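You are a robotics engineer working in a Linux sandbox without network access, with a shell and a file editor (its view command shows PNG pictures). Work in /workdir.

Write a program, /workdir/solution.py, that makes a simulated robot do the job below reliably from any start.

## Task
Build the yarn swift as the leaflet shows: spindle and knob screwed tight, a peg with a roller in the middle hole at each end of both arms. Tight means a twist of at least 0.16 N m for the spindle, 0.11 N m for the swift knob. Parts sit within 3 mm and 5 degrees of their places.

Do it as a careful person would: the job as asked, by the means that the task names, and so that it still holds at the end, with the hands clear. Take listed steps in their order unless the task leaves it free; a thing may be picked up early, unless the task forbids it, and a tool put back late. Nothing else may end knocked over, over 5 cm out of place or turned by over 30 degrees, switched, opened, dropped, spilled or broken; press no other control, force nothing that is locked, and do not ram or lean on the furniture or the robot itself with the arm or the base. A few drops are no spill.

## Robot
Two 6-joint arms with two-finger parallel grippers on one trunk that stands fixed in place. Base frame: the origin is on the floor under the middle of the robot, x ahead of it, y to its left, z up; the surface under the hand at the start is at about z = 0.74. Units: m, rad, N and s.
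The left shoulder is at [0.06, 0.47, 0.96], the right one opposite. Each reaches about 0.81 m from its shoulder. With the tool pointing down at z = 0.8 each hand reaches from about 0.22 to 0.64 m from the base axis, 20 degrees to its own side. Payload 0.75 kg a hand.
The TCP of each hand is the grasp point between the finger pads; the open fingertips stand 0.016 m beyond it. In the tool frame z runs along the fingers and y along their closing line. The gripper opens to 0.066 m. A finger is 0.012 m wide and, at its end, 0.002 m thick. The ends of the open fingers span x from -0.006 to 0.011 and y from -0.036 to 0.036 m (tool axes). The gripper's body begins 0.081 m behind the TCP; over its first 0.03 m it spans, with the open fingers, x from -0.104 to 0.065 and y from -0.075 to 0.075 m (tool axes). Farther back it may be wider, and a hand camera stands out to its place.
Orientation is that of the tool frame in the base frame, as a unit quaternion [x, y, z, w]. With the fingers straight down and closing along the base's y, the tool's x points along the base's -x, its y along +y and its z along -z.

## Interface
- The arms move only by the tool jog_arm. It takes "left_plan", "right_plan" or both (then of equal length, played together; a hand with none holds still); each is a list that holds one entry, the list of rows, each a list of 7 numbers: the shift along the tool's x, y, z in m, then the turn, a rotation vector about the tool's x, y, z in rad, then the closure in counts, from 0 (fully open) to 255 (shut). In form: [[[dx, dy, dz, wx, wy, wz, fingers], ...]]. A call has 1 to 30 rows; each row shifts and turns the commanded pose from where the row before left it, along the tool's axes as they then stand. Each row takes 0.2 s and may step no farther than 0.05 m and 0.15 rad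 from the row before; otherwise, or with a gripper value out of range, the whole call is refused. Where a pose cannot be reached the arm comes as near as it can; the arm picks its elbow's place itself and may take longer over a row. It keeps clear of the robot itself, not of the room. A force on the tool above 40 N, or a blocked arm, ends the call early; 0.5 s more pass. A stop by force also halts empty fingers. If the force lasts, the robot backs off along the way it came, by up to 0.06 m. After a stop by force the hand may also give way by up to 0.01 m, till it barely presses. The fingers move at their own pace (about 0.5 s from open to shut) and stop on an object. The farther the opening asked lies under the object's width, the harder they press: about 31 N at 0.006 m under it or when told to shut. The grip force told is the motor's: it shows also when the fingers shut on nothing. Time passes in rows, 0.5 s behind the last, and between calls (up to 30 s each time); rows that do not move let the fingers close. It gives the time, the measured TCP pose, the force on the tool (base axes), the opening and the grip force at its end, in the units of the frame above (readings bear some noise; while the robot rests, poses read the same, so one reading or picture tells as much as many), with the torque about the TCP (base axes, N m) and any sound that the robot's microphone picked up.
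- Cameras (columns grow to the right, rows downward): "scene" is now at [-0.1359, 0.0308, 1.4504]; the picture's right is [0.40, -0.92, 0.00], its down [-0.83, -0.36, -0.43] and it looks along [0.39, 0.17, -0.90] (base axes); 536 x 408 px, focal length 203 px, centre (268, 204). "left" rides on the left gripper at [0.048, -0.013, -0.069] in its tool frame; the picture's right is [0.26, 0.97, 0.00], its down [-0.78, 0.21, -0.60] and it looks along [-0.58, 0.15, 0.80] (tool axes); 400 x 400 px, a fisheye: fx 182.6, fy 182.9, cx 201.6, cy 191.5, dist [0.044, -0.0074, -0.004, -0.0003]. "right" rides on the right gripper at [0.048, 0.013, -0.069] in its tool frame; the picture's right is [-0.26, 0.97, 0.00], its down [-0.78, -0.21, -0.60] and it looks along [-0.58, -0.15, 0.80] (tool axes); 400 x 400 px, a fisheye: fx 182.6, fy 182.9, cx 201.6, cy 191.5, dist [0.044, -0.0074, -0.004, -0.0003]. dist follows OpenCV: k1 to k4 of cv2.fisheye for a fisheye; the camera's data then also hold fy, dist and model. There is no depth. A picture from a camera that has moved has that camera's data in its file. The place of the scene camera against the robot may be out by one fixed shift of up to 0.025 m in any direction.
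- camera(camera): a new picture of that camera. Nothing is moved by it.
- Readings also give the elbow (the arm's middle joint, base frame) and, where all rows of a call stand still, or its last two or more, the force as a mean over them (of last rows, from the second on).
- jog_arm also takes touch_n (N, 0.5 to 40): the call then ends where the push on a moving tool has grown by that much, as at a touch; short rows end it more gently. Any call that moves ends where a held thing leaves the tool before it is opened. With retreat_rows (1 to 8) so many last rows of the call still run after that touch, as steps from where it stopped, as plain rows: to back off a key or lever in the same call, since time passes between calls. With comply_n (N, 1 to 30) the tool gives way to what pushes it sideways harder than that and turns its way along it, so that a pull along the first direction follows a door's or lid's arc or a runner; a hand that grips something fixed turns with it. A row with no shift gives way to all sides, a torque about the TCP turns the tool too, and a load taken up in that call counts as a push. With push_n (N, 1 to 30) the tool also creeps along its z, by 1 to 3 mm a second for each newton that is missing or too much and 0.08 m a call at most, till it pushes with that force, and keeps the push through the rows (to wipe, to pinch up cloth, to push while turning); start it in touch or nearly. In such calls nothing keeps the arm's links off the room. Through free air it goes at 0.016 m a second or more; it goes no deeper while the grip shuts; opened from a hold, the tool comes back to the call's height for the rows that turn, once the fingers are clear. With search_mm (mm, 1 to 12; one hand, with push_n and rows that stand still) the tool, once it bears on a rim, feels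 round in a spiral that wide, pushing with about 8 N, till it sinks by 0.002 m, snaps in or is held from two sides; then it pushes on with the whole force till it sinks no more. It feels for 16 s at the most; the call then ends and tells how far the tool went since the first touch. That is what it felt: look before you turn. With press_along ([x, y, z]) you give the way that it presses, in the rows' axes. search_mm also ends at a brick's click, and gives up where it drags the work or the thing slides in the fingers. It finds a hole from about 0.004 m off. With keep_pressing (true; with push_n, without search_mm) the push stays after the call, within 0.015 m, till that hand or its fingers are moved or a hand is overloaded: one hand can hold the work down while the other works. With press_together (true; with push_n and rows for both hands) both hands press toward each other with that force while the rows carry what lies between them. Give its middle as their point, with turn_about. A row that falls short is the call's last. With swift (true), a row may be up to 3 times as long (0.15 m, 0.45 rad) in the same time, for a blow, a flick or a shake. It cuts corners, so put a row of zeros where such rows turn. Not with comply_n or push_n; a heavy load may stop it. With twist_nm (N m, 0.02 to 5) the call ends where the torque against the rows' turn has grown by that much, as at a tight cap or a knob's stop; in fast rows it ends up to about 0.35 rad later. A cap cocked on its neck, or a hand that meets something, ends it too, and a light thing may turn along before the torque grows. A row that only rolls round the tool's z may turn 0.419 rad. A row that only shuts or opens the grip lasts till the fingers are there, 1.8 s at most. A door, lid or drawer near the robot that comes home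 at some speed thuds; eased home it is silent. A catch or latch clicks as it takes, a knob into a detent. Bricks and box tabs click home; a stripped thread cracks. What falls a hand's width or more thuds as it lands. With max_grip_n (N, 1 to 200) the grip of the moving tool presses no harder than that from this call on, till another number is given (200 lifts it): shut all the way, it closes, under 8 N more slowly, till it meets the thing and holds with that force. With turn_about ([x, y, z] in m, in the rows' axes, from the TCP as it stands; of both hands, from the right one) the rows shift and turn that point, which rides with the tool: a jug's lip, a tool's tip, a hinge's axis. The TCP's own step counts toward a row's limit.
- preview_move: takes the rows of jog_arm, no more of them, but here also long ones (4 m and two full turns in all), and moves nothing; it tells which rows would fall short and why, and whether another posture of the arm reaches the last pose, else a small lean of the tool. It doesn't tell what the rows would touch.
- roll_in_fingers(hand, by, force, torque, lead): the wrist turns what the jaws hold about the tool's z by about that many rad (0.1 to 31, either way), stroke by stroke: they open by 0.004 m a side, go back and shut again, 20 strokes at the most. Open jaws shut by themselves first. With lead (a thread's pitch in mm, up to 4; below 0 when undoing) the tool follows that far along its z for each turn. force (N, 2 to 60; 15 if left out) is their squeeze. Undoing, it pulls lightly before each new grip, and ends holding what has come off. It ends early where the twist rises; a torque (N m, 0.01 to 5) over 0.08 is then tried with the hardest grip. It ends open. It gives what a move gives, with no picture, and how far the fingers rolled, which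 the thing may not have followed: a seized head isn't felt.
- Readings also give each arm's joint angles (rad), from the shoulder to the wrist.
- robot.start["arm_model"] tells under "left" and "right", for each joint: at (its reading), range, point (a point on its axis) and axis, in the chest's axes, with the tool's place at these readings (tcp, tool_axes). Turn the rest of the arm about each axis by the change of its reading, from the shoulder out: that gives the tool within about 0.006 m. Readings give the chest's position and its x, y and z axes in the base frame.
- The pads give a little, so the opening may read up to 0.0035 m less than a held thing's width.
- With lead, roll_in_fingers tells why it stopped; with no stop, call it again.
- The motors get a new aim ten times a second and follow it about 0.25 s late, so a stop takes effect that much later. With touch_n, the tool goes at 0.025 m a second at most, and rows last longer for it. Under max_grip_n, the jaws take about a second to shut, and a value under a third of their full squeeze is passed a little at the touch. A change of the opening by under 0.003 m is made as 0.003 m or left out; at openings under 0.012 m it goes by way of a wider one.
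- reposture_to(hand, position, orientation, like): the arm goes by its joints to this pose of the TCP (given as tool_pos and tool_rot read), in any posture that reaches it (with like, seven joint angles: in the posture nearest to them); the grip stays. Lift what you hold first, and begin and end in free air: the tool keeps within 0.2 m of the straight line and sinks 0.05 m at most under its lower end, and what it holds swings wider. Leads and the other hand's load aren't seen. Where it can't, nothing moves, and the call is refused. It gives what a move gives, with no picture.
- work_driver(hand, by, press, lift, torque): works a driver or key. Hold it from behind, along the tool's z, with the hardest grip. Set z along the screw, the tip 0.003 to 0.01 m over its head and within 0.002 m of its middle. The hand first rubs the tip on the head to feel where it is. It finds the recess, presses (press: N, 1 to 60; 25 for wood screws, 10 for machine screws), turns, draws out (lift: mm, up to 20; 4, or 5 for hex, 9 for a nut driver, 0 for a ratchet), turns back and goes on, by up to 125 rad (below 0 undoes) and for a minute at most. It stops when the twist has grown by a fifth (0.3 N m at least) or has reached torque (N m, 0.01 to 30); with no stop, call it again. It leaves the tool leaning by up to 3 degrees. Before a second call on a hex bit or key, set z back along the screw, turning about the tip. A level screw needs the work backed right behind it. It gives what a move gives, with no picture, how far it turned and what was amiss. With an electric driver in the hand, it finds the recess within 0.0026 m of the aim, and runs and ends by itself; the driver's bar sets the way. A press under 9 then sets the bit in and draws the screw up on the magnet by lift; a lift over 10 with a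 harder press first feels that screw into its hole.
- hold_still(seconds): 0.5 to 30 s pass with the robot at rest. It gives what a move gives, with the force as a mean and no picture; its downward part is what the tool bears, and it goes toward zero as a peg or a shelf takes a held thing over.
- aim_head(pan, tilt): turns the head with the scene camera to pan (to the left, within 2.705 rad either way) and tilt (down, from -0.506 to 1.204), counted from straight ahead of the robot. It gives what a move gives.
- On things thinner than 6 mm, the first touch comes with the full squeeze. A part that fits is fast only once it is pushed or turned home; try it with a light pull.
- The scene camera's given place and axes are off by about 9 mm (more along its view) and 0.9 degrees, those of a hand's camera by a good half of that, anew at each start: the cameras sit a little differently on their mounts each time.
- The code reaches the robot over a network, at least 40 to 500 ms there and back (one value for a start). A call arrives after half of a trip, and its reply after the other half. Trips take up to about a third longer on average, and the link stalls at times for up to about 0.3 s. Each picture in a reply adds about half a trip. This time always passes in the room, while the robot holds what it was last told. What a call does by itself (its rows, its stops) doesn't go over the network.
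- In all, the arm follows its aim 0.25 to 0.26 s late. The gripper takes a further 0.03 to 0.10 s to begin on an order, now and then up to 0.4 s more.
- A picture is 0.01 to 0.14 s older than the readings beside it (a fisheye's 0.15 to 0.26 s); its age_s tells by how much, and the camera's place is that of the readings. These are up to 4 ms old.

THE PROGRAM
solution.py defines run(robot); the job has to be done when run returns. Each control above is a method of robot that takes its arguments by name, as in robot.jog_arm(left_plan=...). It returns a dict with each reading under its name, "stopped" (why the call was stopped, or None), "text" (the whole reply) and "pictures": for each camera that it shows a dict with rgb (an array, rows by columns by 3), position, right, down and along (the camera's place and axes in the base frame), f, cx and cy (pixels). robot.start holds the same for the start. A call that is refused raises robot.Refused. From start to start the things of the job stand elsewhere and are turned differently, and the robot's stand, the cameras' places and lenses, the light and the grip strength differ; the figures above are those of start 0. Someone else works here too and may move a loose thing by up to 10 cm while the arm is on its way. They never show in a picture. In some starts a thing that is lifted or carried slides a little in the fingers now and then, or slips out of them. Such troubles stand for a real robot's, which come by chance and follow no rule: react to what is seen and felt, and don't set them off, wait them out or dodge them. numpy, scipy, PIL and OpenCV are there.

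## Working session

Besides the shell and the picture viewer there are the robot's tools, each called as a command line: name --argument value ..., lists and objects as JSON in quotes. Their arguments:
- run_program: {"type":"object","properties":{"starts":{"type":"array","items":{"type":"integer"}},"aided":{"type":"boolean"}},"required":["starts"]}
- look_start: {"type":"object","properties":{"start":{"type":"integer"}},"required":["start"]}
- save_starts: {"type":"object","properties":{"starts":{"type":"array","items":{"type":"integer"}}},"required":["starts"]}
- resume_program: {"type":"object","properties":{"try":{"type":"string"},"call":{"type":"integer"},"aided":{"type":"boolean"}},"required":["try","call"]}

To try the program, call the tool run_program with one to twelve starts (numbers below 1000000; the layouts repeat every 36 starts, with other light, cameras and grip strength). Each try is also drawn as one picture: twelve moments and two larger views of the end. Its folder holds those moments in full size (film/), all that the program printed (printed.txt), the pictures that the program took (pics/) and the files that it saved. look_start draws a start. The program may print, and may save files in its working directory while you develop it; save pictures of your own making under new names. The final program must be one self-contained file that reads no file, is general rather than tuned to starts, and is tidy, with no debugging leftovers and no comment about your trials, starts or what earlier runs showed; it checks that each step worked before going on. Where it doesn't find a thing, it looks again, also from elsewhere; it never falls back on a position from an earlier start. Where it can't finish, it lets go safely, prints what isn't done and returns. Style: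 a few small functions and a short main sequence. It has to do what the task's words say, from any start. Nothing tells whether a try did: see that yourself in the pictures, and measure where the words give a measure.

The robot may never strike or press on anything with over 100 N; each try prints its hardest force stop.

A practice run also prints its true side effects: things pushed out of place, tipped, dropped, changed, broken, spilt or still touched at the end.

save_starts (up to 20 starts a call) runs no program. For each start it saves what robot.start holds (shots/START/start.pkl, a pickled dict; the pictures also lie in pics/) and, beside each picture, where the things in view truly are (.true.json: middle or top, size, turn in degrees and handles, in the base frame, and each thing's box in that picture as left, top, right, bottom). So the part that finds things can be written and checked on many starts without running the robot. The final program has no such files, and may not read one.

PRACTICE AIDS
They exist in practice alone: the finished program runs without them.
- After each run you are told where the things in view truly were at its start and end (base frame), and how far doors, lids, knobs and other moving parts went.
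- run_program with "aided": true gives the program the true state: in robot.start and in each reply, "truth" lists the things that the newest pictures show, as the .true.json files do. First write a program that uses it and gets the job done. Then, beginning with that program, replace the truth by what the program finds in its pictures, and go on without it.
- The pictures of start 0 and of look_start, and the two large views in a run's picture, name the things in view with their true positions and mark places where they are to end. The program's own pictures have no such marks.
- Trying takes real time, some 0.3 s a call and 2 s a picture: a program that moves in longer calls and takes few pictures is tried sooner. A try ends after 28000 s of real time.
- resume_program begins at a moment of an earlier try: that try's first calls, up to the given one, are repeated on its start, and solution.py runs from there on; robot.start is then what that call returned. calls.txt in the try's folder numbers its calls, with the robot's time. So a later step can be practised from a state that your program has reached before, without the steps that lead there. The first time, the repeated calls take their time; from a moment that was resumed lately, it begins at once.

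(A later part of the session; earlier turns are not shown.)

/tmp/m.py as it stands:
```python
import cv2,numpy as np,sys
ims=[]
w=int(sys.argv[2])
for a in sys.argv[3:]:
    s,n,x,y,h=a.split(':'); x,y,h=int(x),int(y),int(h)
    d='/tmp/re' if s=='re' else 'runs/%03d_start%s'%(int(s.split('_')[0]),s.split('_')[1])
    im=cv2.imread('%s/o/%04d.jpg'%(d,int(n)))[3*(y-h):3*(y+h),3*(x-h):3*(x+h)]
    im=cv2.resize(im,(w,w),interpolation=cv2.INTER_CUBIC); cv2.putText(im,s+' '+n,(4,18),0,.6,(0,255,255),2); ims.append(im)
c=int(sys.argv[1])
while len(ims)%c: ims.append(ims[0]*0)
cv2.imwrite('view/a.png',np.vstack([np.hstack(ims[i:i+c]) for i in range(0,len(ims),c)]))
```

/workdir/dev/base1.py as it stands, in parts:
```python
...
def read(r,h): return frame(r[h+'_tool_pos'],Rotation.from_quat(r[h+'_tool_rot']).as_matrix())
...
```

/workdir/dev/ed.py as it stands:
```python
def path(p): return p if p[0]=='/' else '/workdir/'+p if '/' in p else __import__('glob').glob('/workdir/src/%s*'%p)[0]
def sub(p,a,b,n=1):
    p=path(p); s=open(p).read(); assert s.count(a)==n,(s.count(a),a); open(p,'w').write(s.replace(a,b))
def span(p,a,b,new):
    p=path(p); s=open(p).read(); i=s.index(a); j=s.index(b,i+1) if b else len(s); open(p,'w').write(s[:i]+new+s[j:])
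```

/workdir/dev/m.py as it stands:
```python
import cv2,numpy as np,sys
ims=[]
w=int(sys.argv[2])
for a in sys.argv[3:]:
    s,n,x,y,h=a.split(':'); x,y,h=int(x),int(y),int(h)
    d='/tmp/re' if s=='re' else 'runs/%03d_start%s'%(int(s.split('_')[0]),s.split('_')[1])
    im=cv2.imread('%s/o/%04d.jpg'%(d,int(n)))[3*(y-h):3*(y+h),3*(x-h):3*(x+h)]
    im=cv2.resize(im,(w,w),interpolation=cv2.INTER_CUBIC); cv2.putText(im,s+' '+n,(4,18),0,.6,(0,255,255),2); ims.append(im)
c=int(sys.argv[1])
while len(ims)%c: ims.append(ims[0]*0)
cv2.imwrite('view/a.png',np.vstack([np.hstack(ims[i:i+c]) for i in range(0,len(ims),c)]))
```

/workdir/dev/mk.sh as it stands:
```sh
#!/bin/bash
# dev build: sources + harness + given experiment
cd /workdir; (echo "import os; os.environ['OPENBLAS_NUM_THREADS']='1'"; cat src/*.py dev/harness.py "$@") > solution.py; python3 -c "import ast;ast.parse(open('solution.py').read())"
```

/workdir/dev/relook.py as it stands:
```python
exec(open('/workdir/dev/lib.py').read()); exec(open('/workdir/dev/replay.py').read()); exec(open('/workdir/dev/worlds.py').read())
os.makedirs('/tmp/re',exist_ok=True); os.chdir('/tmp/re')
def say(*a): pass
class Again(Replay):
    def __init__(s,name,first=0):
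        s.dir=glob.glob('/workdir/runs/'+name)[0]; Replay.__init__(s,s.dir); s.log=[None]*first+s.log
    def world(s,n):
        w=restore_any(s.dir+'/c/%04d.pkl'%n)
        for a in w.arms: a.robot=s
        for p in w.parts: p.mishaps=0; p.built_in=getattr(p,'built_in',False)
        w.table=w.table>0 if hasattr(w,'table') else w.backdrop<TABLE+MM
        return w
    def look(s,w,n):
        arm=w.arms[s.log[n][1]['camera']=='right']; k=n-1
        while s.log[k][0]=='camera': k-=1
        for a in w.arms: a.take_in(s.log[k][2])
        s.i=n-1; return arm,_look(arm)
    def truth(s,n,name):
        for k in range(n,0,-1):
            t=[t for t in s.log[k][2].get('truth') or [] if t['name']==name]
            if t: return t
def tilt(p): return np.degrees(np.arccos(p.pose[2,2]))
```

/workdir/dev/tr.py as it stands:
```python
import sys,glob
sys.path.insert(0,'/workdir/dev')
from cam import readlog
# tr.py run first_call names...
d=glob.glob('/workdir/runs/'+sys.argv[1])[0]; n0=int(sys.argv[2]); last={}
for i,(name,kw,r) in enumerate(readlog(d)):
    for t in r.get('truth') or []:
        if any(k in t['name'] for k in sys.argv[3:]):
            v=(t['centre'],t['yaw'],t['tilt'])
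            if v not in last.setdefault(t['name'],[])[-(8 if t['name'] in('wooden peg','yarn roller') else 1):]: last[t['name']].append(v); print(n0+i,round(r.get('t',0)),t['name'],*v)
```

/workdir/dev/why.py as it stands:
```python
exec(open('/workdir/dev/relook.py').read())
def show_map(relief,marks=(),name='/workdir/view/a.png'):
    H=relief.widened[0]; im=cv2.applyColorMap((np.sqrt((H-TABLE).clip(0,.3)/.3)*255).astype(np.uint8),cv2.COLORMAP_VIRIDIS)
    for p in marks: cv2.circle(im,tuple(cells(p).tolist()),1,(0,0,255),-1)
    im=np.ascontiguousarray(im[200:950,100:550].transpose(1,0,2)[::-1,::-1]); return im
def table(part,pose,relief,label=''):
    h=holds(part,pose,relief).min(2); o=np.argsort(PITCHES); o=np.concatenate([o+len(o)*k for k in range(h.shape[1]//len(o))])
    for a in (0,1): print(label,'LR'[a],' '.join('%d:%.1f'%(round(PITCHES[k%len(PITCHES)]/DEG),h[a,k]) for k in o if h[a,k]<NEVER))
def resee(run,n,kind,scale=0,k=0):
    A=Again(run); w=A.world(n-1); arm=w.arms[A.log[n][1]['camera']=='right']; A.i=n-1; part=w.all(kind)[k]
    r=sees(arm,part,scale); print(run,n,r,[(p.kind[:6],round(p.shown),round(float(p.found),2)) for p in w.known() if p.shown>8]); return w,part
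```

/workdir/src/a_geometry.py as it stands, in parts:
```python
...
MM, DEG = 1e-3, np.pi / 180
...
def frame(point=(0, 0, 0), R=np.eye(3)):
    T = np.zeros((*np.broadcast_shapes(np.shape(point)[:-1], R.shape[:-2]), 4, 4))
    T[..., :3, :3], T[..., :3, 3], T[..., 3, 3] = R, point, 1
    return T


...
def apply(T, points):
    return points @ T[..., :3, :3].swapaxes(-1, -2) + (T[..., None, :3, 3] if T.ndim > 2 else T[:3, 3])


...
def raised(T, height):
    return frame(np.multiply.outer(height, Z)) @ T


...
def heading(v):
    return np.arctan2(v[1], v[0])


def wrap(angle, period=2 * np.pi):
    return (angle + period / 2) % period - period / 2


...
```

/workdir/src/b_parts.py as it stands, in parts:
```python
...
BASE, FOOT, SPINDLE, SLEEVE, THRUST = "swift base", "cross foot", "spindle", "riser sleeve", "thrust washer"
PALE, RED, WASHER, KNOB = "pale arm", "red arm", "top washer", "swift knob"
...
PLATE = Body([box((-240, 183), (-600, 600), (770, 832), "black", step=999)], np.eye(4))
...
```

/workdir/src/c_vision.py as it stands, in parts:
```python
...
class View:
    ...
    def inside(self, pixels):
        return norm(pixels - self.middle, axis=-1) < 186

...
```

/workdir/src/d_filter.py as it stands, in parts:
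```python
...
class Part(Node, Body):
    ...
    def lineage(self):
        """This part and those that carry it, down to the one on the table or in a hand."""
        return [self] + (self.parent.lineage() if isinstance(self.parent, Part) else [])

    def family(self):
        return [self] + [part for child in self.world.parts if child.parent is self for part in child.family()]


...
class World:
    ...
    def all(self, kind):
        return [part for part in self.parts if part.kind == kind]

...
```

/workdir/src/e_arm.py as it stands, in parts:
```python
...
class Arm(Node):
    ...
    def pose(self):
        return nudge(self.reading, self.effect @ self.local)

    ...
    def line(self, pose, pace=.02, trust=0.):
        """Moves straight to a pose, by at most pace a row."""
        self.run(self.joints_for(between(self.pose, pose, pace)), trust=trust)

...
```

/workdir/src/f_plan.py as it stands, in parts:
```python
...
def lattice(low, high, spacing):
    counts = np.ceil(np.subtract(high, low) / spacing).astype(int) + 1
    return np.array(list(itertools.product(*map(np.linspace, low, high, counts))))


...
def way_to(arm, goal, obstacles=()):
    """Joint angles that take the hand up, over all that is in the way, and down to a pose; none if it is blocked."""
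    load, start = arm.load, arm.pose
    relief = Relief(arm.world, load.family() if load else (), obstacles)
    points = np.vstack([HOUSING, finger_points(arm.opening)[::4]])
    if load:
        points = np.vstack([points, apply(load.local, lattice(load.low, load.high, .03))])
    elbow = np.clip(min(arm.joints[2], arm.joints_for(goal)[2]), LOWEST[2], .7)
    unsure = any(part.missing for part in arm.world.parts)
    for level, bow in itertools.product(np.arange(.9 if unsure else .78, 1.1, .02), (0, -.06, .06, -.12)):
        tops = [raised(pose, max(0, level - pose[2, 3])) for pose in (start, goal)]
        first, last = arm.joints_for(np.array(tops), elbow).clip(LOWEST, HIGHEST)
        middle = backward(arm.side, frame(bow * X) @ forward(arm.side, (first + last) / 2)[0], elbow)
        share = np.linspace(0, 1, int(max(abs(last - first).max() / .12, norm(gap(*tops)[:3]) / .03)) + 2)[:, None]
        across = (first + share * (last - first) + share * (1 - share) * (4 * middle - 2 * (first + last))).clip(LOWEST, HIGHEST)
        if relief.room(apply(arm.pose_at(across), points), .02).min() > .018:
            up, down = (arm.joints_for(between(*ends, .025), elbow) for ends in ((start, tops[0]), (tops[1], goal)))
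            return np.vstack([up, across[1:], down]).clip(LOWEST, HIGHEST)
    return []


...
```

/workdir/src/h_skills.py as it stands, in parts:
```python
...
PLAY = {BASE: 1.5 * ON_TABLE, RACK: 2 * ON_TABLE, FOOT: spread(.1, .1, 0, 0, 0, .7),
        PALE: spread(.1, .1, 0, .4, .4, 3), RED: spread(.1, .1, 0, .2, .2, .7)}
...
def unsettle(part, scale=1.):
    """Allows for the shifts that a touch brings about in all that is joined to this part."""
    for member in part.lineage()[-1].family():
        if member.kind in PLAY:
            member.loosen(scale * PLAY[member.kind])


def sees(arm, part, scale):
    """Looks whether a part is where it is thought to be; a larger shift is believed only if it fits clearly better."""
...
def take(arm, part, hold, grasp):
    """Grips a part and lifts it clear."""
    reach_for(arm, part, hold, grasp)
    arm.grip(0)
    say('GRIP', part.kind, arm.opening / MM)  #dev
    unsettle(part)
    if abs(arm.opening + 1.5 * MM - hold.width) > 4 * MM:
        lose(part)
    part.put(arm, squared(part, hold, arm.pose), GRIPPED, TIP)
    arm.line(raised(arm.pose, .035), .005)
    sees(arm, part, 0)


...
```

```bash
cd /workdir && python3 dev/m.py 3 600 44_149:482:200:200:200 44_149:488:200:200:200 44_150:1447:200:200:200; grep "^\[48[28] " runs/044_start149/log.txt | cut -c1-250; grep "TURNED\|PLACED" runs/044_start150/log.txt | tail -16; grep "^\[14[34][0-9] .*SEEN" runs/044_start150/log.txt | cut -c1-250; python3 dev/tr.py 044_start150 0 "pale arm" "swift base" | tail -14; cat > /tmp/a.py <<'E'
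exec(open('/workdir/dev/why.py').read())
np.set_printoptions(precision=3)
w,p=resee('044_start149',488,PALE)
print(p.pose,p.local,[q.kind for q in w.parts if q.missing])
print(Again('044_start149').truth(488,PALE))
E
python3 /tmp/a.py
```

```text
[482 890] SEEN pale:357/0.88 red:40/0.99
[482 890]   wobble [ 0.3 -0.3 -0.5 -0.2  0.  -0.1] cpu 0.102
[488 898] SEEN pale:318/0.45 red:64/0.81
[488 898]   wobble [ 0.3 -0.3 -0.4 -0.1  0.  -0. ] cpu 0.102
[488 898] SEEN pale:319/0.88 red:63/0.81
[488 898]   wobble [ 0.3 -0.3 -0.4 -0.1  0.  -0. ] cpu 0.107
[488 898] SHIFTED pale arm 319.195 [0.45, 0.64]
[488 898] TROUBLE no free way for the hand
[1086 1769] PLACED wooden peg [-0.  -0.   0.   1.9 -0.1  0. ]
[1103 1804] TURNED -177.987
[1145 1893] PLACED wooden peg [-0.   0.  -0.6  0.7  0.2  0. ]
[1163 1929] TURNED 93.829
[1172 1944] TURNED 92.333
[1212 2028] PLACED wooden peg [-0.   0.   0.1  1.1 -0.1 -0. ]
[1230 2057] TURNED 90.744
[1271 2119] PLACED yarn roller [-0.3 -0.1  0.2 -1.2  0.4  0.1]
[1281 2139] TURNED 176.7
[1290 2156] TURNED 176.947
[1299 2171] TURNED 179.157
[1339 2230] PLACED yarn roller [-0.2 -0.1  0.  -1.3  0.2  0.1]
[1349 2251] TURNED -89.881
[1394 2324] PLACED yarn roller [-0.6 -0.4  0.1 -0.3  0.8 -0.1]
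[1404 2344] TURNED -0.694
[1447 2414] PLACED yarn roller [ 0.1  0.1 -0.2  0.4 -0.   0.3]
[1431 2391] SEEN foot:147/0.95 pale:333/0.94 red:282/0.96 roller:79/0.74 block:122/0.99 peg:11/0.53 roller:182/0.66 roller:55/0.82 peg:21/0.68 roller:49/0.66
[1433 2394] SEEN foot:155/0.94 pale:355/0.93 red:275/0.96 roller:63/0.82 block:127/0.94 peg:10/0.57 roller:184/0.65 roller:56/0.84 peg:18/0.75 roller:43/0.73
[1433 2394] SEEN foot:155/0.94 pale:352/0.93 red:275/0.95 roller:63/0.80 block:127/0.94 peg:10/0.54 roller:185/0.63 roller:55/0.84 peg:18/0.75 roller:42/0.73
[1433 2394] SEEN foot:154/0.94 pale:352/0.93 red:275/0.96 roller:63/0.82 block:127/0.94 peg:10/0.54 roller:184/0.63 roller:56/0.83 peg:18/0.75 roller:43/0.73
[1447 2414] SEEN foot:191/0.99 pale:328/0.98 red:246/0.98 knob:50/0.86 roller:33/0.75 block:135/0.99 peg:12/0.67 roller:173/0.72 roller:54/0.90 peg:29/0.95
1297 2169 pale arm [0.397, 0.205, 0.814] 66.0 0
1334 2225 pale arm [0.397, 0.205, 0.814] 66.0 1
1336 2228 pale arm [0.397, 0.205, 0.814] 65.0 1
1337 2229 pale arm [0.397, 0.205, 0.814] 66.0 0
1346 2248 pale arm [0.397, 0.205, 0.814] 152.0 0
1386 2315 pale arm [0.397, 0.204, 0.814] 152.0 0
1388 2318 pale arm [0.397, 0.205, 0.814] 152.0 0
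1401 2341 pale arm [0.397, 0.205, 0.814] -123.0 0
1402 2342 pale arm [0.398, 0.205, 0.814] -123.0 0
1434 2397 pale arm [0.397, 0.205, 0.814] -123.0 1
1435 2399 pale arm [0.398, 0.205, 0.814] -123.0 0
1440 2406 pale arm [0.397, 0.205, 0.814] -123.0 0
1443 2410 pale arm [0.397, 0.205, 0.814] -123.0 2
1445 2412 pale arm [0.397, 0.205, 0.814] -123.0 0
044_start149 488 True [('pale a', 319, 0.88), ('red ar', 63, 0.81)]
[[ 0.978 -0.188 -0.092  0.369]
 [ 0.187  0.982 -0.019  0.58 ]
 [ 0.094  0.001  0.996  0.77 ]
 [ 0.     0.     0.     1.   ]] [[-0.996 -0.001  0.094  0.035]
 [-0.001  1.     0.004 -0.   ]
 [-0.094  0.004 -0.996  0.025]
 [ 0.     0.     0.     1.   ]] []
[{'name': 'pale arm', 'centre': [0.366, 0.58, 0.78], 'size': [0.39, 0.028, 0.02], 'yaw': 11.0, 'tilt': 5, 'foot_top_z': [0.753, 0.808]}]
```

View /workdir/view/a.png

```text
The path /workdir/view/a.png does not exist. Please provide a valid path.
```

```bash
cd /workdir && ls view | head -3; mkdir -p view; python3 dev/m.py 3 600 44_149:482:200:200:200 44_149:488:200:200:200 44_150:1447:200:200:200; ls -la view; df -h . | tail -1; python3 dev/tr.py 044_start149 0 "pale arm" | tail; cat > /tmp/a.py <<'E'
exec(open('/workdir/dev/why.py').read())
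A=Again('044_start150'); last=0
for f in sorted(glob.glob(A.dir+'/c/[0-9]*.pkl')):
    n=int(f[-8:-4])
    if n<143: continue
    w=A.world(n); b,ft=w.all(BASE)[0],w.all(FOOT)[0]; h=wrap(heading(ft.local[:3,0])-np.pi/2,np.pi)/DEG
    if abs(h-last)>1.5: print(n,round(h,1),round(heading(b.pose[:3,0])/DEG,1),round(b.shown),round(b.found,2),[t['yaw'] for t in A.truth(n,BASE)]); last=h
E
python3 /tmp/a.py
```

```text
all0.png
all1.png
all2.png
total 16772
drwxr-xr-x  2 agent agent    4096 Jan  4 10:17 .
drwxr-xr-x 10 agent agent    4096 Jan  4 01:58 ..
-rw-r--r--  1 agent agent 1250566 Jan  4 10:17 a.png
-rw-r--r--  1 agent agent 3815536 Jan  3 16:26 all0.png
-rw-r--r--  1 agent agent 3647467 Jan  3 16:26 all1.png
-rw-r--r--  1 agent agent 3746707 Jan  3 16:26 all2.png
-rw-r--r--  1 agent agent 1857329 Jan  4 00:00 b.png
-rw-r--r--  1 agent agent 1398255 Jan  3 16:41 left.png
-rw-r--r--  1 agent agent   54709 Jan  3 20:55 map0.png
-rw-r--r--  1 agent agent   55776 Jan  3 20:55 map1.png
-rw-r--r--  1 agent agent 1322212 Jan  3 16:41 right.png
/dev/vda        252G   33G   50G  40% /
0 0 pale arm [0.364, 0.578, 0.75] 11.0 0
486 896 pale arm [0.364, 0.58, 0.75] 11.0 0
487 898 pale arm [0.366, 0.58, 0.78] 11.0 5
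489 901 pale arm [0.366, 0.58, 0.781] 11.0 5
490 903 pale arm [0.366, 0.58, 0.815] 11.0 11
491 905 pale arm [0.367, 0.58, 0.816] 11.0 11
492 906 pale arm [0.367, 0.58, 0.855] 11.0 11
494 910 pale arm [0.367, 0.579, 0.893] 11.0 11
495 913 pale arm [0.367, 0.579, 0.894] 11.0 11
496 914 pale arm [0.367, 0.579, 0.933] 11.0 10
1365 5.2 -117.4 107 0.23 [68.0]
1410 9.1 -122.4 108 0.0 [68.0]
```

```bash
cd /workdir && cat > /tmp/e.py <<'E'
exec(open('/workdir/dev/ed.py').read())
sub('h_','''    for member in part.lineage()[-1].family():
        if member.kind in PLAY:
''','''    for member in part.lineage()[-1].family():
        clamped = member.kind == FOOT and part.world.all(SPINDLE)[0].built_in
        if member.kind in PLAY and not clamped:
''')
sub('h_','''    """Grips a part and lifts it clear."""''','''    """Grips a part, draws it out from under the robot's plate if need be, and lifts it clear."""''')
sub('h_','''    arm.line(raised(arm.pose, .035), .005)
    sees(arm, part, 0)''','''    inside = PLATE.high[:2] + .015 - abs(apply(part.pose, lattice(part.low, part.high, .02))[:, :2])
    if (under := inside[(inside > 0).all(1), 0]).size:
        arm.line(frame((under.max(), 0, .008)) @ arm.pose, .005)
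    arm.line(raised(arm.pose, .035), .005)
    sees(arm, part, 0)''')
sub('f_',"for level, bow in itertools.product(np.arange(.9 if unsure else .78, 1.1, .02), (0, -.06, .06, -.12)):","for margin, level, bow in itertools.product((.02, .004), np.arange(.9 if unsure else .78, 1.1, .02), (0, -.06, .06, -.12)):")
sub('f_',"points), .02).min() > .018:","points), margin).min() > .018:")
E
python3 /tmp/e.py && bash dev/mk.sh; grep -n "KNOB\|knob" runs/044_start148/log.txt | grep "STROKE" | cut -c1-150; grep -c twist runs/044_start148/log.txt
```

```text
691:[742 1272] STROKE swift knob 100.248 turned 5.16 idle 0.04 best 0.07 [ 3.1 -0.7  2.4] 94.994 30.5
708:[801 1364] STROKE swift knob 99.373 turned 5.14 idle 0.04 best 0.07 [ 1.4 -0.4  8.1] 95.188 32.8
728:[847 1439] STROKE swift knob 98.444 turned 5.12 idle 0.04 best 0.072 [-0.9 -1.7  7.7] 96.242 30.5
754:[909 1536] STROKE swift knob 97.484 turned 4.52 idle 0.04 best 0.07 [-0.8  0.   8.7] 97.185 33.0
762:[932 1575] STROKE swift knob 96.808 turned 5.04 idle 0.06 best 0.0 [ 3.3 -1.   8.1] 96.875 30.5
774:[982 1655] STROKE swift knob 95.76 turned 5.18 idle 0.055 best 0.065 [2.3 0.4 8.1] 96.182 30.5
781:[1034 1739] STROKE swift knob 94.814 turned 5.15 idle 0.07 best 0.07 [ 1.  -1.8  6.7] 96.54 32.8
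798:[1066 1792] STROKE swift knob 93.696 turned 3.45 idle 0.06 best 0.182 [ 1.7 -2.7  4.9] 97.623 30.8
811:[1083 1821] STROKE swift knob 93.2 turned 0.4 idle 0.06 best 0.268 [-3.2 -0.3  4.3] 97.891 30.8
77
```

run_program --starts '[185,153,154,155,214,156,159,160]' --aided true

```text
start 185: the program ran to its end; ended at 516 s after 243 calls; force stops 0; side effects: swift foot is still touched; picture: runs/045_start185/film.png
truly, at the start (base frame, m): swift base middle [0.334, 0.255, 0.75], turned 39.0 degrees; cross foot middle [0.384, 0.443, 0.75], turned 158.0 degrees; riser sleeve middle [0.564, 0.302, 0.75], turned 31.0 degrees; thrust washer middle [0.46, -0.082, 0.744], turned 82.0 degrees; pale arm middle [0.364, 0.578, 0.75], turned 11.0 degrees; red arm middle [0.324, 0.782, 0.75], turned 37.0 degrees; top washer middle [0.326, -0.169, 0.744], turned -114.0 degrees; wooden peg middle [0.57, 0.008, 0.786], turned -84.0 degrees; yarn roller middle [0.435, 0.083, 0.765], turned -66.0 degrees; wooden peg middle [0.575, -0.037, 0.786], turned -84.0 degrees; yarn roller middle [0.247, 0.071, 0.765], turned -97.0 degrees; wooden peg middle [0.579, -0.081, 0.786], turned -84.0 degrees; yarn roller middle [0.241, -0.071, 0.765], turned -101.0 degrees; wooden peg middle [0.584, -0.126, 0.786], turned -84.0 degrees; yarn roller middle [0.367, -0.086, 0.765], turned -53.0 degrees; spindle middle [0.605, 0.061, 0.751], turned -30.0 degrees
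truly, at the end (base frame, m): swift base middle [0.411, 0.169, 0.75], turned -113.0 degrees; cross foot middle [0.417, 0.156, 0.764], turned 134.0 degrees; riser sleeve middle [0.564, 0.302, 0.75], turned 31.0 degrees; thrust washer middle [0.46, -0.082, 0.744], turned 82.0 degrees; pale arm middle [0.364, 0.578, 0.75], turned 11.0 degrees; red arm middle [0.324, 0.782, 0.75], turned 37.0 degrees; top washer middle [0.326, -0.169, 0.744], turned -114.0 degrees; wooden peg middle [0.57, 0.008, 0.786], turned -84.0 degrees; yarn roller middle [0.496, 0.481, 0.765], turned -22.0 degrees; wooden peg middle [0.575, -0.037, 0.786], turned -84.0 degrees; yarn roller middle [0.247, 0.071, 0.765], turned -97.0 degrees; wooden peg middle [0.579, -0.081, 0.786], turned -84.0 degrees; yarn roller middle [0.241, -0.071, 0.765], turned -101.0 degrees; wooden peg middle [0.584, -0.126, 0.786], turned -84.0 degrees; yarn roller middle [0.367, -0.086, 0.765], turned -53.0 degrees; spindle middle [0.605, 0.061, 0.751], turned -30.0 degrees
FAILED too much trouble

start 153: the program ran to its end; ended at 2654 s after 1308 calls; force stops 0; side effects: none; picture: runs/045_start153/film.png
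truly, at the start (base frame, m): swift base middle [0.369, 0.156, 0.75], turned 104.0 degrees; cross foot middle [0.498, 0.216, 0.75], turned 84.0 degrees; riser sleeve middle [0.275, -0.249, 0.75], turned -178.0 degrees; thrust washer middle [0.338, -0.2, 0.744], turned -49.0 degrees; pale arm middle [0.566, 0.436, 0.75], turned -1.0 degrees; red arm middle [0.509, 0.607, 0.75], turned -174.0 degrees; top washer middle [0.675, -0.198, 0.744], turned -23.0 degrees; wooden peg middle [0.531, -0.113, 0.786], turned -90.0 degrees; yarn roller middle [0.381, -0.035, 0.765], turned -157.0 degrees; wooden peg middle [0.531, -0.158, 0.786], turned -90.0 degrees; yarn roller middle [0.515, -0.008, 0.765], turned -84.0 degrees; wooden peg middle [0.531, -0.203, 0.786], turned -90.0 degrees; yarn roller middle [0.422, -0.203, 0.765], turned -109.0 degrees; wooden peg middle [0.531, -0.248, 0.786], turned -90.0 degrees; yarn roller middle [0.456, -0.297, 0.765], turned -65.0 degrees; spindle middle [0.532, -0.068, 0.796], turned -90.0 degrees
truly, at the end (base frame, m): swift base middle [0.395, 0.162, 0.75], turned 76.0 degrees; cross foot middle [0.396, 0.162, 0.75], turned 166.0 degrees; pale arm middle [0.395, 0.162, 0.814], turned -107.0 degrees; red arm middle [0.396, 0.162, 0.814], turned 163.0 degrees; wooden peg middle [0.351, 0.019, 0.851], turned -45.0 degrees; yarn roller middle [0.539, 0.117, 0.849], turned 173.0 degrees; yarn roller middle [0.351, 0.018, 0.849], turned -48.0 degrees; wooden peg middle [0.44, 0.306, 0.851], turned 133.0 degrees; yarn roller middle [0.252, 0.208, 0.849], turned -173.0 degrees; wooden peg middle [0.252, 0.208, 0.851], turned -141.0 degrees; yarn roller middle [0.44, 0.306, 0.849], turned 128.0 degrees; swift knob middle [0.395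, 0.162, 0.844], turned -73.0 degrees; peg block middle [0.527, -0.164, 0.751], turned -91.0 degrees

start 154: the program ran to its end; ended at 1976 s after 1225 calls; force stops 0; side effects: none; picture: runs/045_start154/film.png
truly, at the start (base frame, m): swift base middle [0.43, 0.343, 0.75], turned -158.0 degrees; cross foot middle [0.42, 0.131, 0.75], turned -158.0 degrees; riser sleeve middle [0.309, 0.235, 0.75], turned -125.0 degrees; thrust washer middle [0.273, -0.227, 0.744], turned -27.0 degrees; pale arm middle [0.395, 0.487, 0.75], turned 7.0 degrees; red arm middle [0.462, 0.663, 0.75], turned -14.0 degrees; top washer middle [0.423, -0.079, 0.744], turned -35.0 degrees; wooden peg middle [0.582, -0.091, 0.786], turned -88.0 degrees; yarn roller middle [0.307, 0.031, 0.765], turned 167.0 degrees; wooden peg middle [0.584, -0.136, 0.786], turned -88.0 degrees; yarn roller middle [0.327, -0.083, 0.765], turned -99.0 degrees; wooden peg middle [0.585, -0.181, 0.786], turned -88.0 degrees; yarn roller middle [0.383, -0.164, 0.765], turned -87.0 degrees; wooden peg middle [0.586, -0.226, 0.786], turned -88.0 degrees; yarn roller middle [0.378, -0.24, 0.765], turned -81.0 degrees; spindle middle [0.581, -0.046, 0.796], turned -88.0 degrees
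truly, at the end (base frame, m): cross foot middle [0.424, 0.201, 0.75], turned 114.0 degrees; pale arm middle [0.425, 0.201, 0.814], turned 22.0 degrees; red arm middle [0.425, 0.201, 0.814], turned -69.0 degrees; yarn roller middle [0.285, 0.146, 0.849], turned -177.0 degrees; yarn roller middle [0.371, 0.341, 0.849], turned 167.0 degrees; wooden peg middle [0.564, 0.257, 0.851], turned 144.0 degrees; yarn roller middle [0.477, 0.061, 0.849], turned 70.0 degrees; wooden peg middle [0.371, 0.341, 0.851], turned -127.0 degrees; yarn roller middle [0.563, 0.257, 0.849], turned 170.0 degrees; swift knob middle [0.424, 0.201, 0.844], turned -49.0 degrees; peg block middle [0.58, -0.144, 0.751], turned -88.0 degrees; succulent middle [0.743, 0.695, 0.792], turned -79.0 degrees

start 155: the program ran to its end; ended at 2316 s after 1302 calls; force stops 0; side effects: none; picture: runs/045_start155/film.png
truly, at the start (base frame, m): swift base middle [0.347, 0.254, 0.75], turned 107.0 degrees; cross foot middle [0.559, 0.165, 0.75], turned -112.0 degrees; riser sleeve middle [0.469, -0.039, 0.75], turned 155.0 degrees; thrust washer middle [0.425, -0.285, 0.744], turned -77.0 degrees; pale arm middle [0.424, 0.47, 0.75], turned -2.0 degrees; red arm middle [0.531, 0.566, 0.75], turned 8.0 degrees; top washer middle [0.458, 0.028, 0.744], turned -44.0 degrees; wooden peg middle [0.574, -0.071, 0.786], turned -106.0 degrees; yarn roller middle [0.323, 0.045, 0.765], turned -92.0 degrees; wooden peg middle [0.561, -0.114, 0.786], turned -106.0 degrees; yarn roller middle [0.384, -0.159, 0.765], turned -111.0 degrees; wooden peg middle [0.549, -0.157, 0.786], turned -106.0 degrees; yarn roller middle [0.261, -0.141, 0.765], turned -79.0 degrees; wooden peg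 middle [0.537, -0.201, 0.786], turned -106.0 degrees; yarn roller middle [0.359, -0.219, 0.765], turned -124.0 degrees; spindle middle [0.586, -0.028, 0.796], turned -106.0 degrees
truly, at the end (base frame, m): swift base middle [0.415, 0.141, 0.75], turned 68.0 degrees; cross foot middle [0.416, 0.141, 0.75], turned 158.0 degrees; riser sleeve middle [0.416, 0.141, 0.786], turned -148.0 degrees; thrust washer middle [0.416, 0.141, 0.8], turned -13.0 degrees; pale arm middle [0.416, 0.141, 0.814], turned -115.0 degrees; red arm middle [0.416, 0.141, 0.814], turned -25.0 degrees; top washer middle [0.416, 0.141, 0.828], turned -43.0 degrees; wooden peg middle [0.353, 0.006, 0.851], turned -53.0 degrees; yarn roller middle [0.353, 0.006, 0.849], turned -106.0 degrees; wooden peg middle [0.551, 0.076, 0.851], turned 22.0 degrees; yarn roller middle [0.551, 0.076, 0.849], turned -3.0 degrees; yarn roller middle [0.479, 0.276, 0.849], turned 101.0 degrees; yarn roller middle [0.281, 0.205, 0.849], turned 167.0 degrees; spindle middle [0.415, 0.141, 0.794], turned -172.0 degrees; swift knob middle [0.415, 0.141, 0.844], turned -169.0 degrees; peg block middle [0.556, -0.116, 0.751], turned -107.0 degrees

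start 214: the program ran to its end; ended at 2239 s after 1374 calls; force stops 0; side effects: none; picture: runs/045_start214/film.png
truly, at the start (base frame, m): swift base middle [0.498, 0.135, 0.75], turned -55.0 degrees; cross foot middle [0.593, 0.347, 0.75], turned -4.0 degrees; riser sleeve middle [0.319, 0.006, 0.75], turned -78.0 degrees; thrust washer middle [0.43, -0.086, 0.744], turned -32.0 degrees; pale arm middle [0.519, 0.407, 0.75], turned -2.0 degrees; red arm middle [0.503, 0.477, 0.75], turned -1.0 degrees; top washer middle [0.289, -0.092, 0.744], turned 101.0 degrees; wooden peg middle [0.621, -0.155, 0.786], turned -119.0 degrees; yarn roller middle [0.357, -0.122, 0.765], turned -75.0 degrees; wooden peg middle [0.599, -0.195, 0.786], turned -119.0 degrees; yarn roller middle [0.431, -0.226, 0.765], turned -68.0 degrees; wooden peg middle [0.578, -0.234, 0.786], turned -119.0 degrees; yarn roller middle [0.478, -0.327, 0.765], turned -107.0 degrees; wooden peg middle [0.556, -0.274, 0.786], turned -119.0 degrees; yarn roller middle [0.359, -0.323, 0.765], turned -102.0 degrees; spindle middle [0.731, -0.181, 0.751], turned -123.0 degrees
truly, at the end (base frame, m): swift base middle [0.422, 0.134, 0.75], turned -112.0 degrees; cross foot middle [0.422, 0.134, 0.75], turned -22.0 degrees; pale arm middle [0.422, 0.135, 0.814], turned -113.0 degrees; red arm middle [0.422, 0.135, 0.814], turned -23.0 degrees; wooden peg middle [0.365, -0.002, 0.851], turned -80.0 degrees; yarn roller middle [0.364, -0.002, 0.849], turned -30.0 degrees; yarn roller middle [0.48, 0.272, 0.849], turned 146.0 degrees; wooden peg middle [0.48, 0.272, 0.851], turned 100.0 degrees; yarn roller middle [0.56, 0.076, 0.849], turned 35.0 degrees; wooden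 peg middle [0.285, 0.193, 0.851], turned -158.0 degrees; yarn roller middle [0.285, 0.193, 0.849], turned -155.0 degrees; swift knob middle [0.422, 0.134, 0.844], turned 27.0 degrees; peg block middle [0.594, -0.197, 0.751], turned -119.0 degrees

start 156: the program ran to its end; ended at 2043 s after 1256 calls; force stops 0; side effects: none; picture: runs/045_start156/film.png
truly, at the start (base frame, m): swift base middle [0.376, 0.285, 0.75], turned -85.0 degrees; cross foot middle [0.404, 0.483, 0.75], turned 13.0 degrees; riser sleeve middle [0.518, 0.115, 0.75], turned -108.0 degrees; thrust washer middle [0.252, 0.243, 0.744], turned -118.0 degrees; pale arm middle [0.311, 0.669, 0.75], turned 10.0 degrees; red arm middle [0.317, 0.793, 0.75], turned -180.0 degrees; top washer middle [0.378, 0.02, 0.744], turned 131.0 degrees; wooden peg middle [0.484, 0.009, 0.786], turned -84.0 degrees; yarn roller middle [0.328, 0.129, 0.765], turned -64.0 degrees; wooden peg middle [0.489, -0.036, 0.786], turned -84.0 degrees; yarn roller middle [0.257, 0.05, 0.765], turned -92.0 degrees; wooden peg middle [0.494, -0.081, 0.786], turned -84.0 degrees; yarn roller middle [0.366, -0.074, 0.765], turned -95.0 degrees; wooden peg middle [0.499, -0.126, 0.786], turned -84.0 degrees; yarn roller middle [0.347, -0.149, 0.765], turned -78.0 degrees; spindle middle [0.588, 0.078, 0.751], turned -5.0 degrees
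truly, at the end (base frame, m): swift base middle [0.391, 0.227, 0.75], turned -103.0 degrees; cross foot middle [0.392, 0.227, 0.75], turned -13.0 degrees; pale arm middle [0.392, 0.227, 0.814], turned -107.0 degrees; red arm middle [0.392, 0.227, 0.814], turned 164.0 degrees; yarn roller middle [0.346, 0.083, 0.849], turned -128.0 degrees; wooden peg middle [0.536, 0.185, 0.851], turned 46.0 degrees; yarn roller middle [0.536, 0.185, 0.849], turned 88.0 degrees; wooden peg middle [0.436, 0.369, 0.851], turned 133.0 degrees; yarn roller middle [0.436, 0.369, 0.849], turned 100.0 degrees; yarn roller middle [0.249, 0.269, 0.849], turned -124.0 degrees; swift knob middle [0.391, 0.227, 0.844], turned -138.0 degrees; yarn swift leaflet middle [0.682, 0.436, 0.873], turned -87.0 degrees; peg block middle [0.487, -0.036, 0.751], turned -86.0 degrees; succulent middle [0.654, 0.847, 0.792], turned -72.0 degrees

start 159: the program ran to its end; ended at 672 s after 418 calls; force stops 0; side effects: none; picture: runs/045_start159/film.png
truly, at the start (base frame, m): swift base middle [0.396, 0.202, 0.75], turned -77.0 degrees; cross foot middle [0.535, 0.148, 0.75], turned 110.0 degrees; riser sleeve middle [0.488, -0.016, 0.75], turned -66.0 degrees; thrust washer middle [0.414, -0.318, 0.744], turned -29.0 degrees; pale arm middle [0.497, 0.459, 0.75], turned -5.0 degrees; red arm middle [0.572, 0.625, 0.75], turned -10.0 degrees; top washer middle [0.648, -0.202, 0.744], turned 149.0 degrees; wooden peg middle [0.514, -0.166, 0.786], turned -97.0 degrees; yarn roller middle [0.287, -0.034, 0.765], turned -80.0 degrees; wooden peg middle [0.509, -0.211, 0.786], turned -97.0 degrees; yarn roller middle [0.347, -0.114, 0.765], turned -83.0 degrees; wooden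 peg middle [0.504, -0.256, 0.786], turned -97.0 degrees; yarn roller middle [0.367, -0.183, 0.765], turned -71.0 degrees; wooden peg middle [0.499, -0.3, 0.786], turned -97.0 degrees; yarn roller middle [0.246, -0.2, 0.765], turned -91.0 degrees; spindle middle [0.442, -0.099, 0.751], turned 136.0 degrees
truly, at the end (base frame, m): swift base middle [0.42, 0.124, 0.75], turned -103.0 degrees; cross foot middle [0.42, 0.124, 0.75], turned -12.0 degrees; thrust washer middle [0.421, 0.125, 0.8], turned 67.0 degrees; pale arm middle [0.497, 0.459, 0.75], turned -5.0 degrees; red arm middle [0.572, 0.625, 0.75], turned -10.0 degrees; top washer middle [0.731, -0.16, 0.744], turned 147.0 degrees; wooden peg middle [0.514, -0.166, 0.786], turned -97.0 degrees; yarn roller middle [0.287, -0.034, 0.765], turned -80.0 degrees; wooden peg middle [0.509, -0.211, 0.786], turned -97.0 degrees; yarn roller middle [0.347, -0.114, 0.765], turned -83.0 degrees; wooden peg middle [0.504, -0.256, 0.786], turned -97.0 degrees; yarn roller middle [0.367, -0.183, 0.765], turned -71.0 degrees; wooden peg middle [0.499, -0.3, 0.786], turned -97.0 degrees; yarn roller middle [0.246, -0.2, 0.765], turned -91.0 degrees; spindle middle [0.42, 0.124, 0.794], turned 126.0 degrees; swift knob middle [0.301, -0.229, 0.75], turned -149.0 degrees
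FAILED no hand can get the top washer to its place

start 160: the program ran to its end; ended at 2307 s after 1270 calls; force stops 0; side effects: none; picture: runs/045_start160/film.png
truly, at the start (base frame, m): swift base middle [0.395, 0.25, 0.75], turned 102.0 degrees; cross foot middle [0.566, 0.253, 0.75], turned -91.0 degrees; riser sleeve middle [0.359, -0.126, 0.75], turned 112.0 degrees; thrust washer middle [0.525, 0.049, 0.744], turned 157.0 degrees; pale arm middle [0.532, 0.604, 0.75], turned -13.0 degrees; red arm middle [0.514, 0.714, 0.75], turned -12.0 degrees; top washer middle [0.378, -0.311, 0.744], turned 168.0 degrees; wooden peg middle [0.5, -0.069, 0.786], turned -92.0 degrees; yarn roller middle [0.388, 0.052, 0.765], turned -101.0 degrees; wooden peg middle [0.499, -0.114, 0.786], turned -92.0 degrees; yarn roller middle [0.415, -0.003, 0.765], turned -99.0 degrees; wooden peg middle [0.497, -0.159, 0.786], turned -92.0 degrees; yarn roller middle [0.255, 0.013, 0.765], turned -109.0 degrees; wooden peg middle [0.496, -0.204, 0.786], turned -92.0 degrees; yarn roller middle [0.34, -0.068, 0.765], turned -101.0 degrees; spindle middle [0.623, 0.058, 0.751], turned -77.0 degrees
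truly, at the end (base frame, m): swift base middle [0.404, 0.153, 0.75], turned -157.0 degrees; cross foot middle [0.404, 0.153, 0.75], turned 114.0 degrees; pale arm middle [0.404, 0.153, 0.814], turned 20.0 degrees; red arm middle [0.404, 0.153, 0.814], turned -70.0 degrees; wooden peg middle [0.263, 0.101, 0.851], turned -68.0 degrees; yarn roller middle [0.456, 0.013, 0.849], turned -55.0 degrees; yarn roller middle [0.263, 0.101, 0.849], turned -65.0 degrees; yarn roller middle [0.544, 0.205, 0.849], turned 60.0 degrees; yarn roller middle [0.352, 0.295, 0.849], turned 158.0 degrees; spindle middle [0.404, 0.153, 0.794], turned 134.0 degrees; swift knob middle [0.404, 0.153, 0.844], turned -101.0 degrees; peg block middle [0.494, -0.117, 0.751], turned -93.0 degrees
```

```bash
cd /workdir; W=1200 python3 dev/sm.py 45 | sed -E 's/ [0-9]+:W[0-9./-]+//g; s/ [0-9]+:P-?[01]\.[0-9]*//g'; H=70 dev/l 45 185 95 200 "at grasp" | cut -c1-150;  python3 dev/tr.py 045_start185 0 "cross foot" "swift base" | sed -n 8,50p
```

```text
== 153 0:|SURVEY 45:|CROSS 105:|SPINDLE s*5 T0.23*2 332:|ARMS 577:|KNOB s*7 T0.23 T0.21 806:|PEGS 1065:|ROLLERS 1271:shift roller 1308:FINISHED real 3418 t=2654
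== 154 0:|SURVEY 45:|CROSS 99:|SPINDLE s*4 T0.26 T0.23 271:|ARMS 297:shift sleeve 312:shift thrust 478:|KNOB s*7 T0.18 T0.24 697:|PEGS 965:|ROLLERS 1225:FINISHED real 2862 t=1976
== 155 0:|SURVEY 45:|CROSS 102:|SPINDLE s*5 T0.26 T0.28 341:|ARMS 557:|KNOB s*7 T0.19 T0.31 835:|PEGS 1073:|ROLLERS 1267:shift roller 1302:FINISHED real 3276 t=2315
== 156 0:|SURVEY 45:|CROSS 108:ns foot 108:!foot lost 121:retry foot 138:|SPINDLE 180:ns spindle s*4 T0.25 T0.31 389:|ARMS 428:ns thrust 428:!thrust lost 429:miss [thrust] 575:|KNOB s*7 T0.22 T0.34 810:|PEGS 1029:|ROLLERS 1256:FINISHED real 2932 t=2043
== 159 0:|SURVEY 45:|CROSS 96:|SPINDLE 119:miss [pale arm] 138:ns spindle s*4 T0.33 T0.38 317:|ARMS 414:ns washer 414:!washer lost 415:miss [washer] 418:FAILED NOROUTE washer t=672
== 160 0:|SURVEY 45:|CROSS 100:|SPINDLE 103:ns spindle 103:!spindle lost 104:miss [spindle, peg block]*2 s*4 T0.16 T0.23 T0.24 408:|ARMS 601:|KNOB s*7 T0.20 T0.26 834:|PEGS 1062:|ROLLERS 1270:FINISHED real 3174 t=2307
== 185 0:|SURVEY 45:|CROSS 103:ns foot*2 105:!foot lost 109:ns foot 109:!foot lost 112:!stopped in row 4 (left hand): held thing 116:miss [foot] 125:shift foot 129:!foot lost 131:miss [foot] 145:!foot lost 147:miss [foot]*22 203:ns foot 203:!foot lost 204:miss [foot]*5 221:shift foot 228:!foot lost 230:miss [foot] 243:!foot lost 243:FAILED too much trouble t=516
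== 214 0:|SURVEY 44:miss [spindle]*17 80:miss [spindle, peg block] 83:|CROSS 110:ns foot 110:!foot lost 111:miss [foot] 146:|SPINDLE 187:ns spindle s*4 T0.27 T0.22 350:|ARMS 570:|KNOB s*7 T0.21 T0.27 863:|PEGS 1124:|ROLLERS 1374:FINISHED real 3125 t=2239
[95 186] approach [1.7 -0.3 0.9 0.1 -0.2 -0.1]
[96 189] approach [-0.7 -0.2 -0.6 -0.1 -0.2 0.1]
[97 189] SEEN foot:281/0.74 pale:147/0.99 sleeve:34/0.97
[101 193] GRIP cross foot 27.2
[103 196] SEEN foot:260/0.25 pale:175/0.99
[103 196] SEEN foot:271/0.41 pale:175/0.99
[103 196] SEEN foot:273/0.44 pale:178/0.99
[103 196] NOT SEEN cross foot 273.141 [0.0, 0.3, 0.29]
[105 199] SEEN foot:210/0.14 base:286/0.66 spindle:16/0.24 block:30/0.60
[105 199] SEEN foot:245/0.25 base:286/0.66 spindle:16/0.19 block:30/0.59
[105 199] SEEN foot:251/0.45 base:286/0.67 spindle:17/0.19 block:30/0.59
[105 199] NOT SEEN cross foot 250.782 [0.0, 0.0, 0.29]
[105 199] TROUBLE the cross foot is not where it was thought to be
[109 205] SEEN foot:226/0.17 base:288/0.75 spindle:14/0.00 block:29/0.73
[109 205] SEEN foot:252/0.29 base:288/0.74 spindle:14/0.00 block:29/0.82
[109 205] SEEN foot:252/0.38 base:284/0.74 spindle:16/0.00 block:29/0.82
[109 205] NOT SEEN cross foot 252.329 [0.0, 0.0, 0.25]
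[109 205] TROUBLE the cross foot is not where it was thought to be
[112 210] CALL jog_arm {} stopped in row 4 (left hand): the held thing left the tool; the commanded pose is now the measured one 
[112 210] TROUBLE stopped in row 4 (left hand): the held thing left the tool; the commanded pose is now the measured one
[116 215] MISSING ['cross foot']
[119 219] SEEN foot:396/0.03 base:142/0.90 pale:97/0.73 red:45/1.00 sleeve:42/0.52 roller:25/0.87 block:75/0.95
[119 219] SPOT cross foot [0.61, 0.6, 0.5] 447.798 0.654 [395. 152. 793.] None <<run_path>.Part object at 0x7fc8a679c7d0>
[119 219] SPOT riser sleeve [0.59, 0.18] 38.855 0.745 [566. 302. 750.] [0.99, 1.0] True
[119 219] VOTES [73, 57]
[119 219] route cross foot 0.379 stop 0 left pitch 0.0 width 28.0
[122 225] SEEN foot:194/0.75 base:213/0.78 spindle:23/0.73 sleeve:53/0.88 peg:16/0.98 roller:26/0.76 block:104/0.71 peg:26/1.00 peg:29/1.00
[123 228] approach [-1.2 1.3 -3.5 0.5 0.2 0. ]
[124 230] approach [0.7 -0.4 0.2 -0.1 0.1 -0.2]
[125 230] SEEN foot:229/0.02 base:564/0.89 spindle:21/0.62 sleeve:48/0.79 peg:30/1.00 block:135/0.58 peg:34/1.00 peg:35/1.00 peg:16/1.00
[125 230] SEEN foot:233/0.78 base:562/0.89 spindle:23/0.66 sleeve:48/0.78 peg:29/1.00 block:136/0.58 peg:33/1.00 peg:37/1.00 peg:16/1.00
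[125 230] SHIFTED cross foot 232.986 [0.0, 0.56]
[129 237] GRIP cross foot 0.0
[129 237] TROUBLE the cross foot is not where it was thought to be
[131 239] MISSING ['cross foot']
[134 244] SEEN foot:204/0.60 base:156/0.95 pale:98/0.79 red:43/1.00 sleeve:41/0.62 roller:21/0.94 block:75/0.99
[134 244] VOTES [72, 56]
[134 244] route cross foot 0.73 stop 0 left pitch 10.0 width 28.0
[138 254] SEEN foot:267/0.64 base:230/0.84 sleeve:58/0.88 roller:28/0.87 roller:36/0.85
[139 257] approach [-0.2 -0.5 0.4 -0.2 -0.3 -0.2]
[140 259] approach [-0.1 -0.4 0.9 -0.1 0.2 -0.2]
[141 259] SEEN foot:253/0.64 base:243/0.87 roller:11/1.00
[145 265] GRIP cross foot 0.0
[145 265] TROUBLE the cross foot is not where it was thought to be
[147 267] MISSING ['cross foot']
[151 278] SEEN foot:424/0.15 base:163/0.94 pale:100/0.71 red:42/1.00 sleeve:41/0.80 block:77/1.00
[151 278] VOTES [71, 56]
[151 278] MISSING ['cross foot']
[153 283] SEEN foot:259/0.05 base:157/0.77 pale:167/0.63 red:152/0.68 sleeve:53/0.86 roller:115/0.83
[153 283] VOTES [70, 56]
[153 283] MISSING ['cross foot']
[156 296] SEEN foot:138/0.06 base:138/0.66 pale:130/0.97 red:91/0.78 spindle:17/0.89 thrust:70/1.00 washer:60/0.98 knob:46/1.00 peg:23/1.00 roller:26/
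[156 296] VOTES [67, 56]
[156 296] MISSING ['cross foot']
[158 301] SEEN foot:90/0.00 base:13/1.00 spindle:21/0.79 sleeve:21/0.97 thrust:87/1.00 peg:19/1.00 block:221/0.96 peg:18/0.97 peg:18/0.97 peg:19/1.00
[158 301] VOTES [67, 56]
[158 301] MISSING ['cross foot']
[160 307] SEEN foot:121/0.07 base:80/0.74 pale:75/0.87 red:73/0.62 thrust:37/1.00 washer:39/0.89 knob:43/1.00 roller:23/0.87 block:52/1.00 roller:45/0
[160 307] VOTES [68, 56]
[160 307] MISSING ['cross foot']
[162 312] SEEN thrust:26/0.99 washer:48/0.94 knob:42/1.00 peg:19/0.89 block:95/1.00 peg:14/0.91 roller:77/0.89 peg:15/0.93 roller:13/1.00 peg:21/1.00 
[162 312] VOTES [68, 56]
[162 312] MISSING ['cross foot']
[164 316] SEEN foot:98/0.00 base:57/0.89 spindle:13/0.55 thrust:31/0.97 washer:45/0.88 knob:43/1.00 peg:20/1.00 block:113/0.91 peg:21/1.00 roller:112/
[164 316] VOTES [68, 56]
[164 316] MISSING ['cross foot']
[167 325] SEEN foot:185/0.25 base:198/0.89 pale:53/0.94 red:11/0.95 sleeve:28/0.73 thrust:42/0.97 roller:50/0.94 roller:87/0.88 roller:13/1.00
[167 325] VOTES [67, 56]
[167 325] MISSING ['cross foot']
[169 330] SEEN foot:286/0.06 base:121/0.83 spindle:23/0.82 sleeve:56/0.96 thrust:35/1.00 knob:30/1.00 peg:14/1.00 block:124/0.92 peg:11/1.00 roller:10
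102 196 cross foot [0.384, 0.441, 0.764] 158.0 6
104 199 cross foot [0.402, 0.148, 0.779] 156.0 13
105 0 cross foot [0.402, 0.148, 0.779] 157.0 13
107 203 cross foot [0.405, 0.147, 0.808] 157.0 27
108 205 cross foot [0.4, 0.15, 0.779] 160.0 13
111 209 cross foot [0.403, 0.149, 0.809] 159.0 27
112 210 swift base [0.398, 0.159, 0.75] -110.0 0
112 210 cross foot [0.406, 0.147, 0.764] 142.0 27
129 237 swift base [0.399, 0.159, 0.75] -110.0 0
129 237 cross foot [0.407, 0.148, 0.764] 142.0 25
145 265 swift base [0.41, 0.168, 0.75] -113.0 0
145 265 cross foot [0.421, 0.16, 0.763] 149.0 22
146 266 cross foot [0.414, 0.155, 0.764] 131.0 26
228 493 swift base [0.411, 0.168, 0.75] -113.0 0
228 493 cross foot [0.415, 0.156, 0.764] 132.0 26
243 516 swift base [0.411, 0.169, 0.75] -113.0 0
243 516 cross foot [0.417, 0.156, 0.764] 134.0 26
```

```bash
cd /workdir && H=12 dev/l 45 185 88 103 "SEEN" | cut -c1-150; python3 dev/tr.py 045_start185 0 "cross foot" | head -4; ls runs/045_start185/o | sed -n 36,50p | tr '\n' ' '; python3 dev/m.py 3 600 45_185:94:200:200:200 45_185:97:200:200:200 45_185:103:200:200:200 45_185:105:200:200:200 45_185:119:200:200:200 45_185:134:200:200:200; ls -la view/a.png
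```

```text
[91 178] PLACED swift base [-1.4 1.5 0. -0. 0. -0.1]
[91 178] CHECKPOINT done swift base
[91 178] route cross foot 0.126 stop 0 left pitch 10.0 width 28.0
[95 186] approach [1.7 -0.3 0.9 0.1 -0.2 -0.1]
[96 189] approach [-0.7 -0.2 -0.6 -0.1 -0.2 0.1]
[98 190] at grasp [0.5 0. 8.7]
[99 191] at grasp [0.7 1.3 5.6]
[100 192] at grasp [-1.2 -0.1 -0.1]
[101 193] GRIP cross foot 27.2
0 0 cross foot [0.384, 0.443, 0.75] 158.0 0
102 196 cross foot [0.384, 0.441, 0.764] 158.0 6
104 199 cross foot [0.402, 0.148, 0.779] 156.0 13
105 0 cross foot [0.402, 0.148, 0.779] 157.0 13
0105.jpg 0109.jpg 0119.jpg 0122.jpg 0125.jpg 0134.jpg 0138.jpg 0141.jpg 0151.jpg 0153.jpg 0156.jpg 0158.jpg 0160.jpg 0162.jpg 0164.jpg -rw-r--r-- 1 agent agent 3093608 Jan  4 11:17 view/a.png
```

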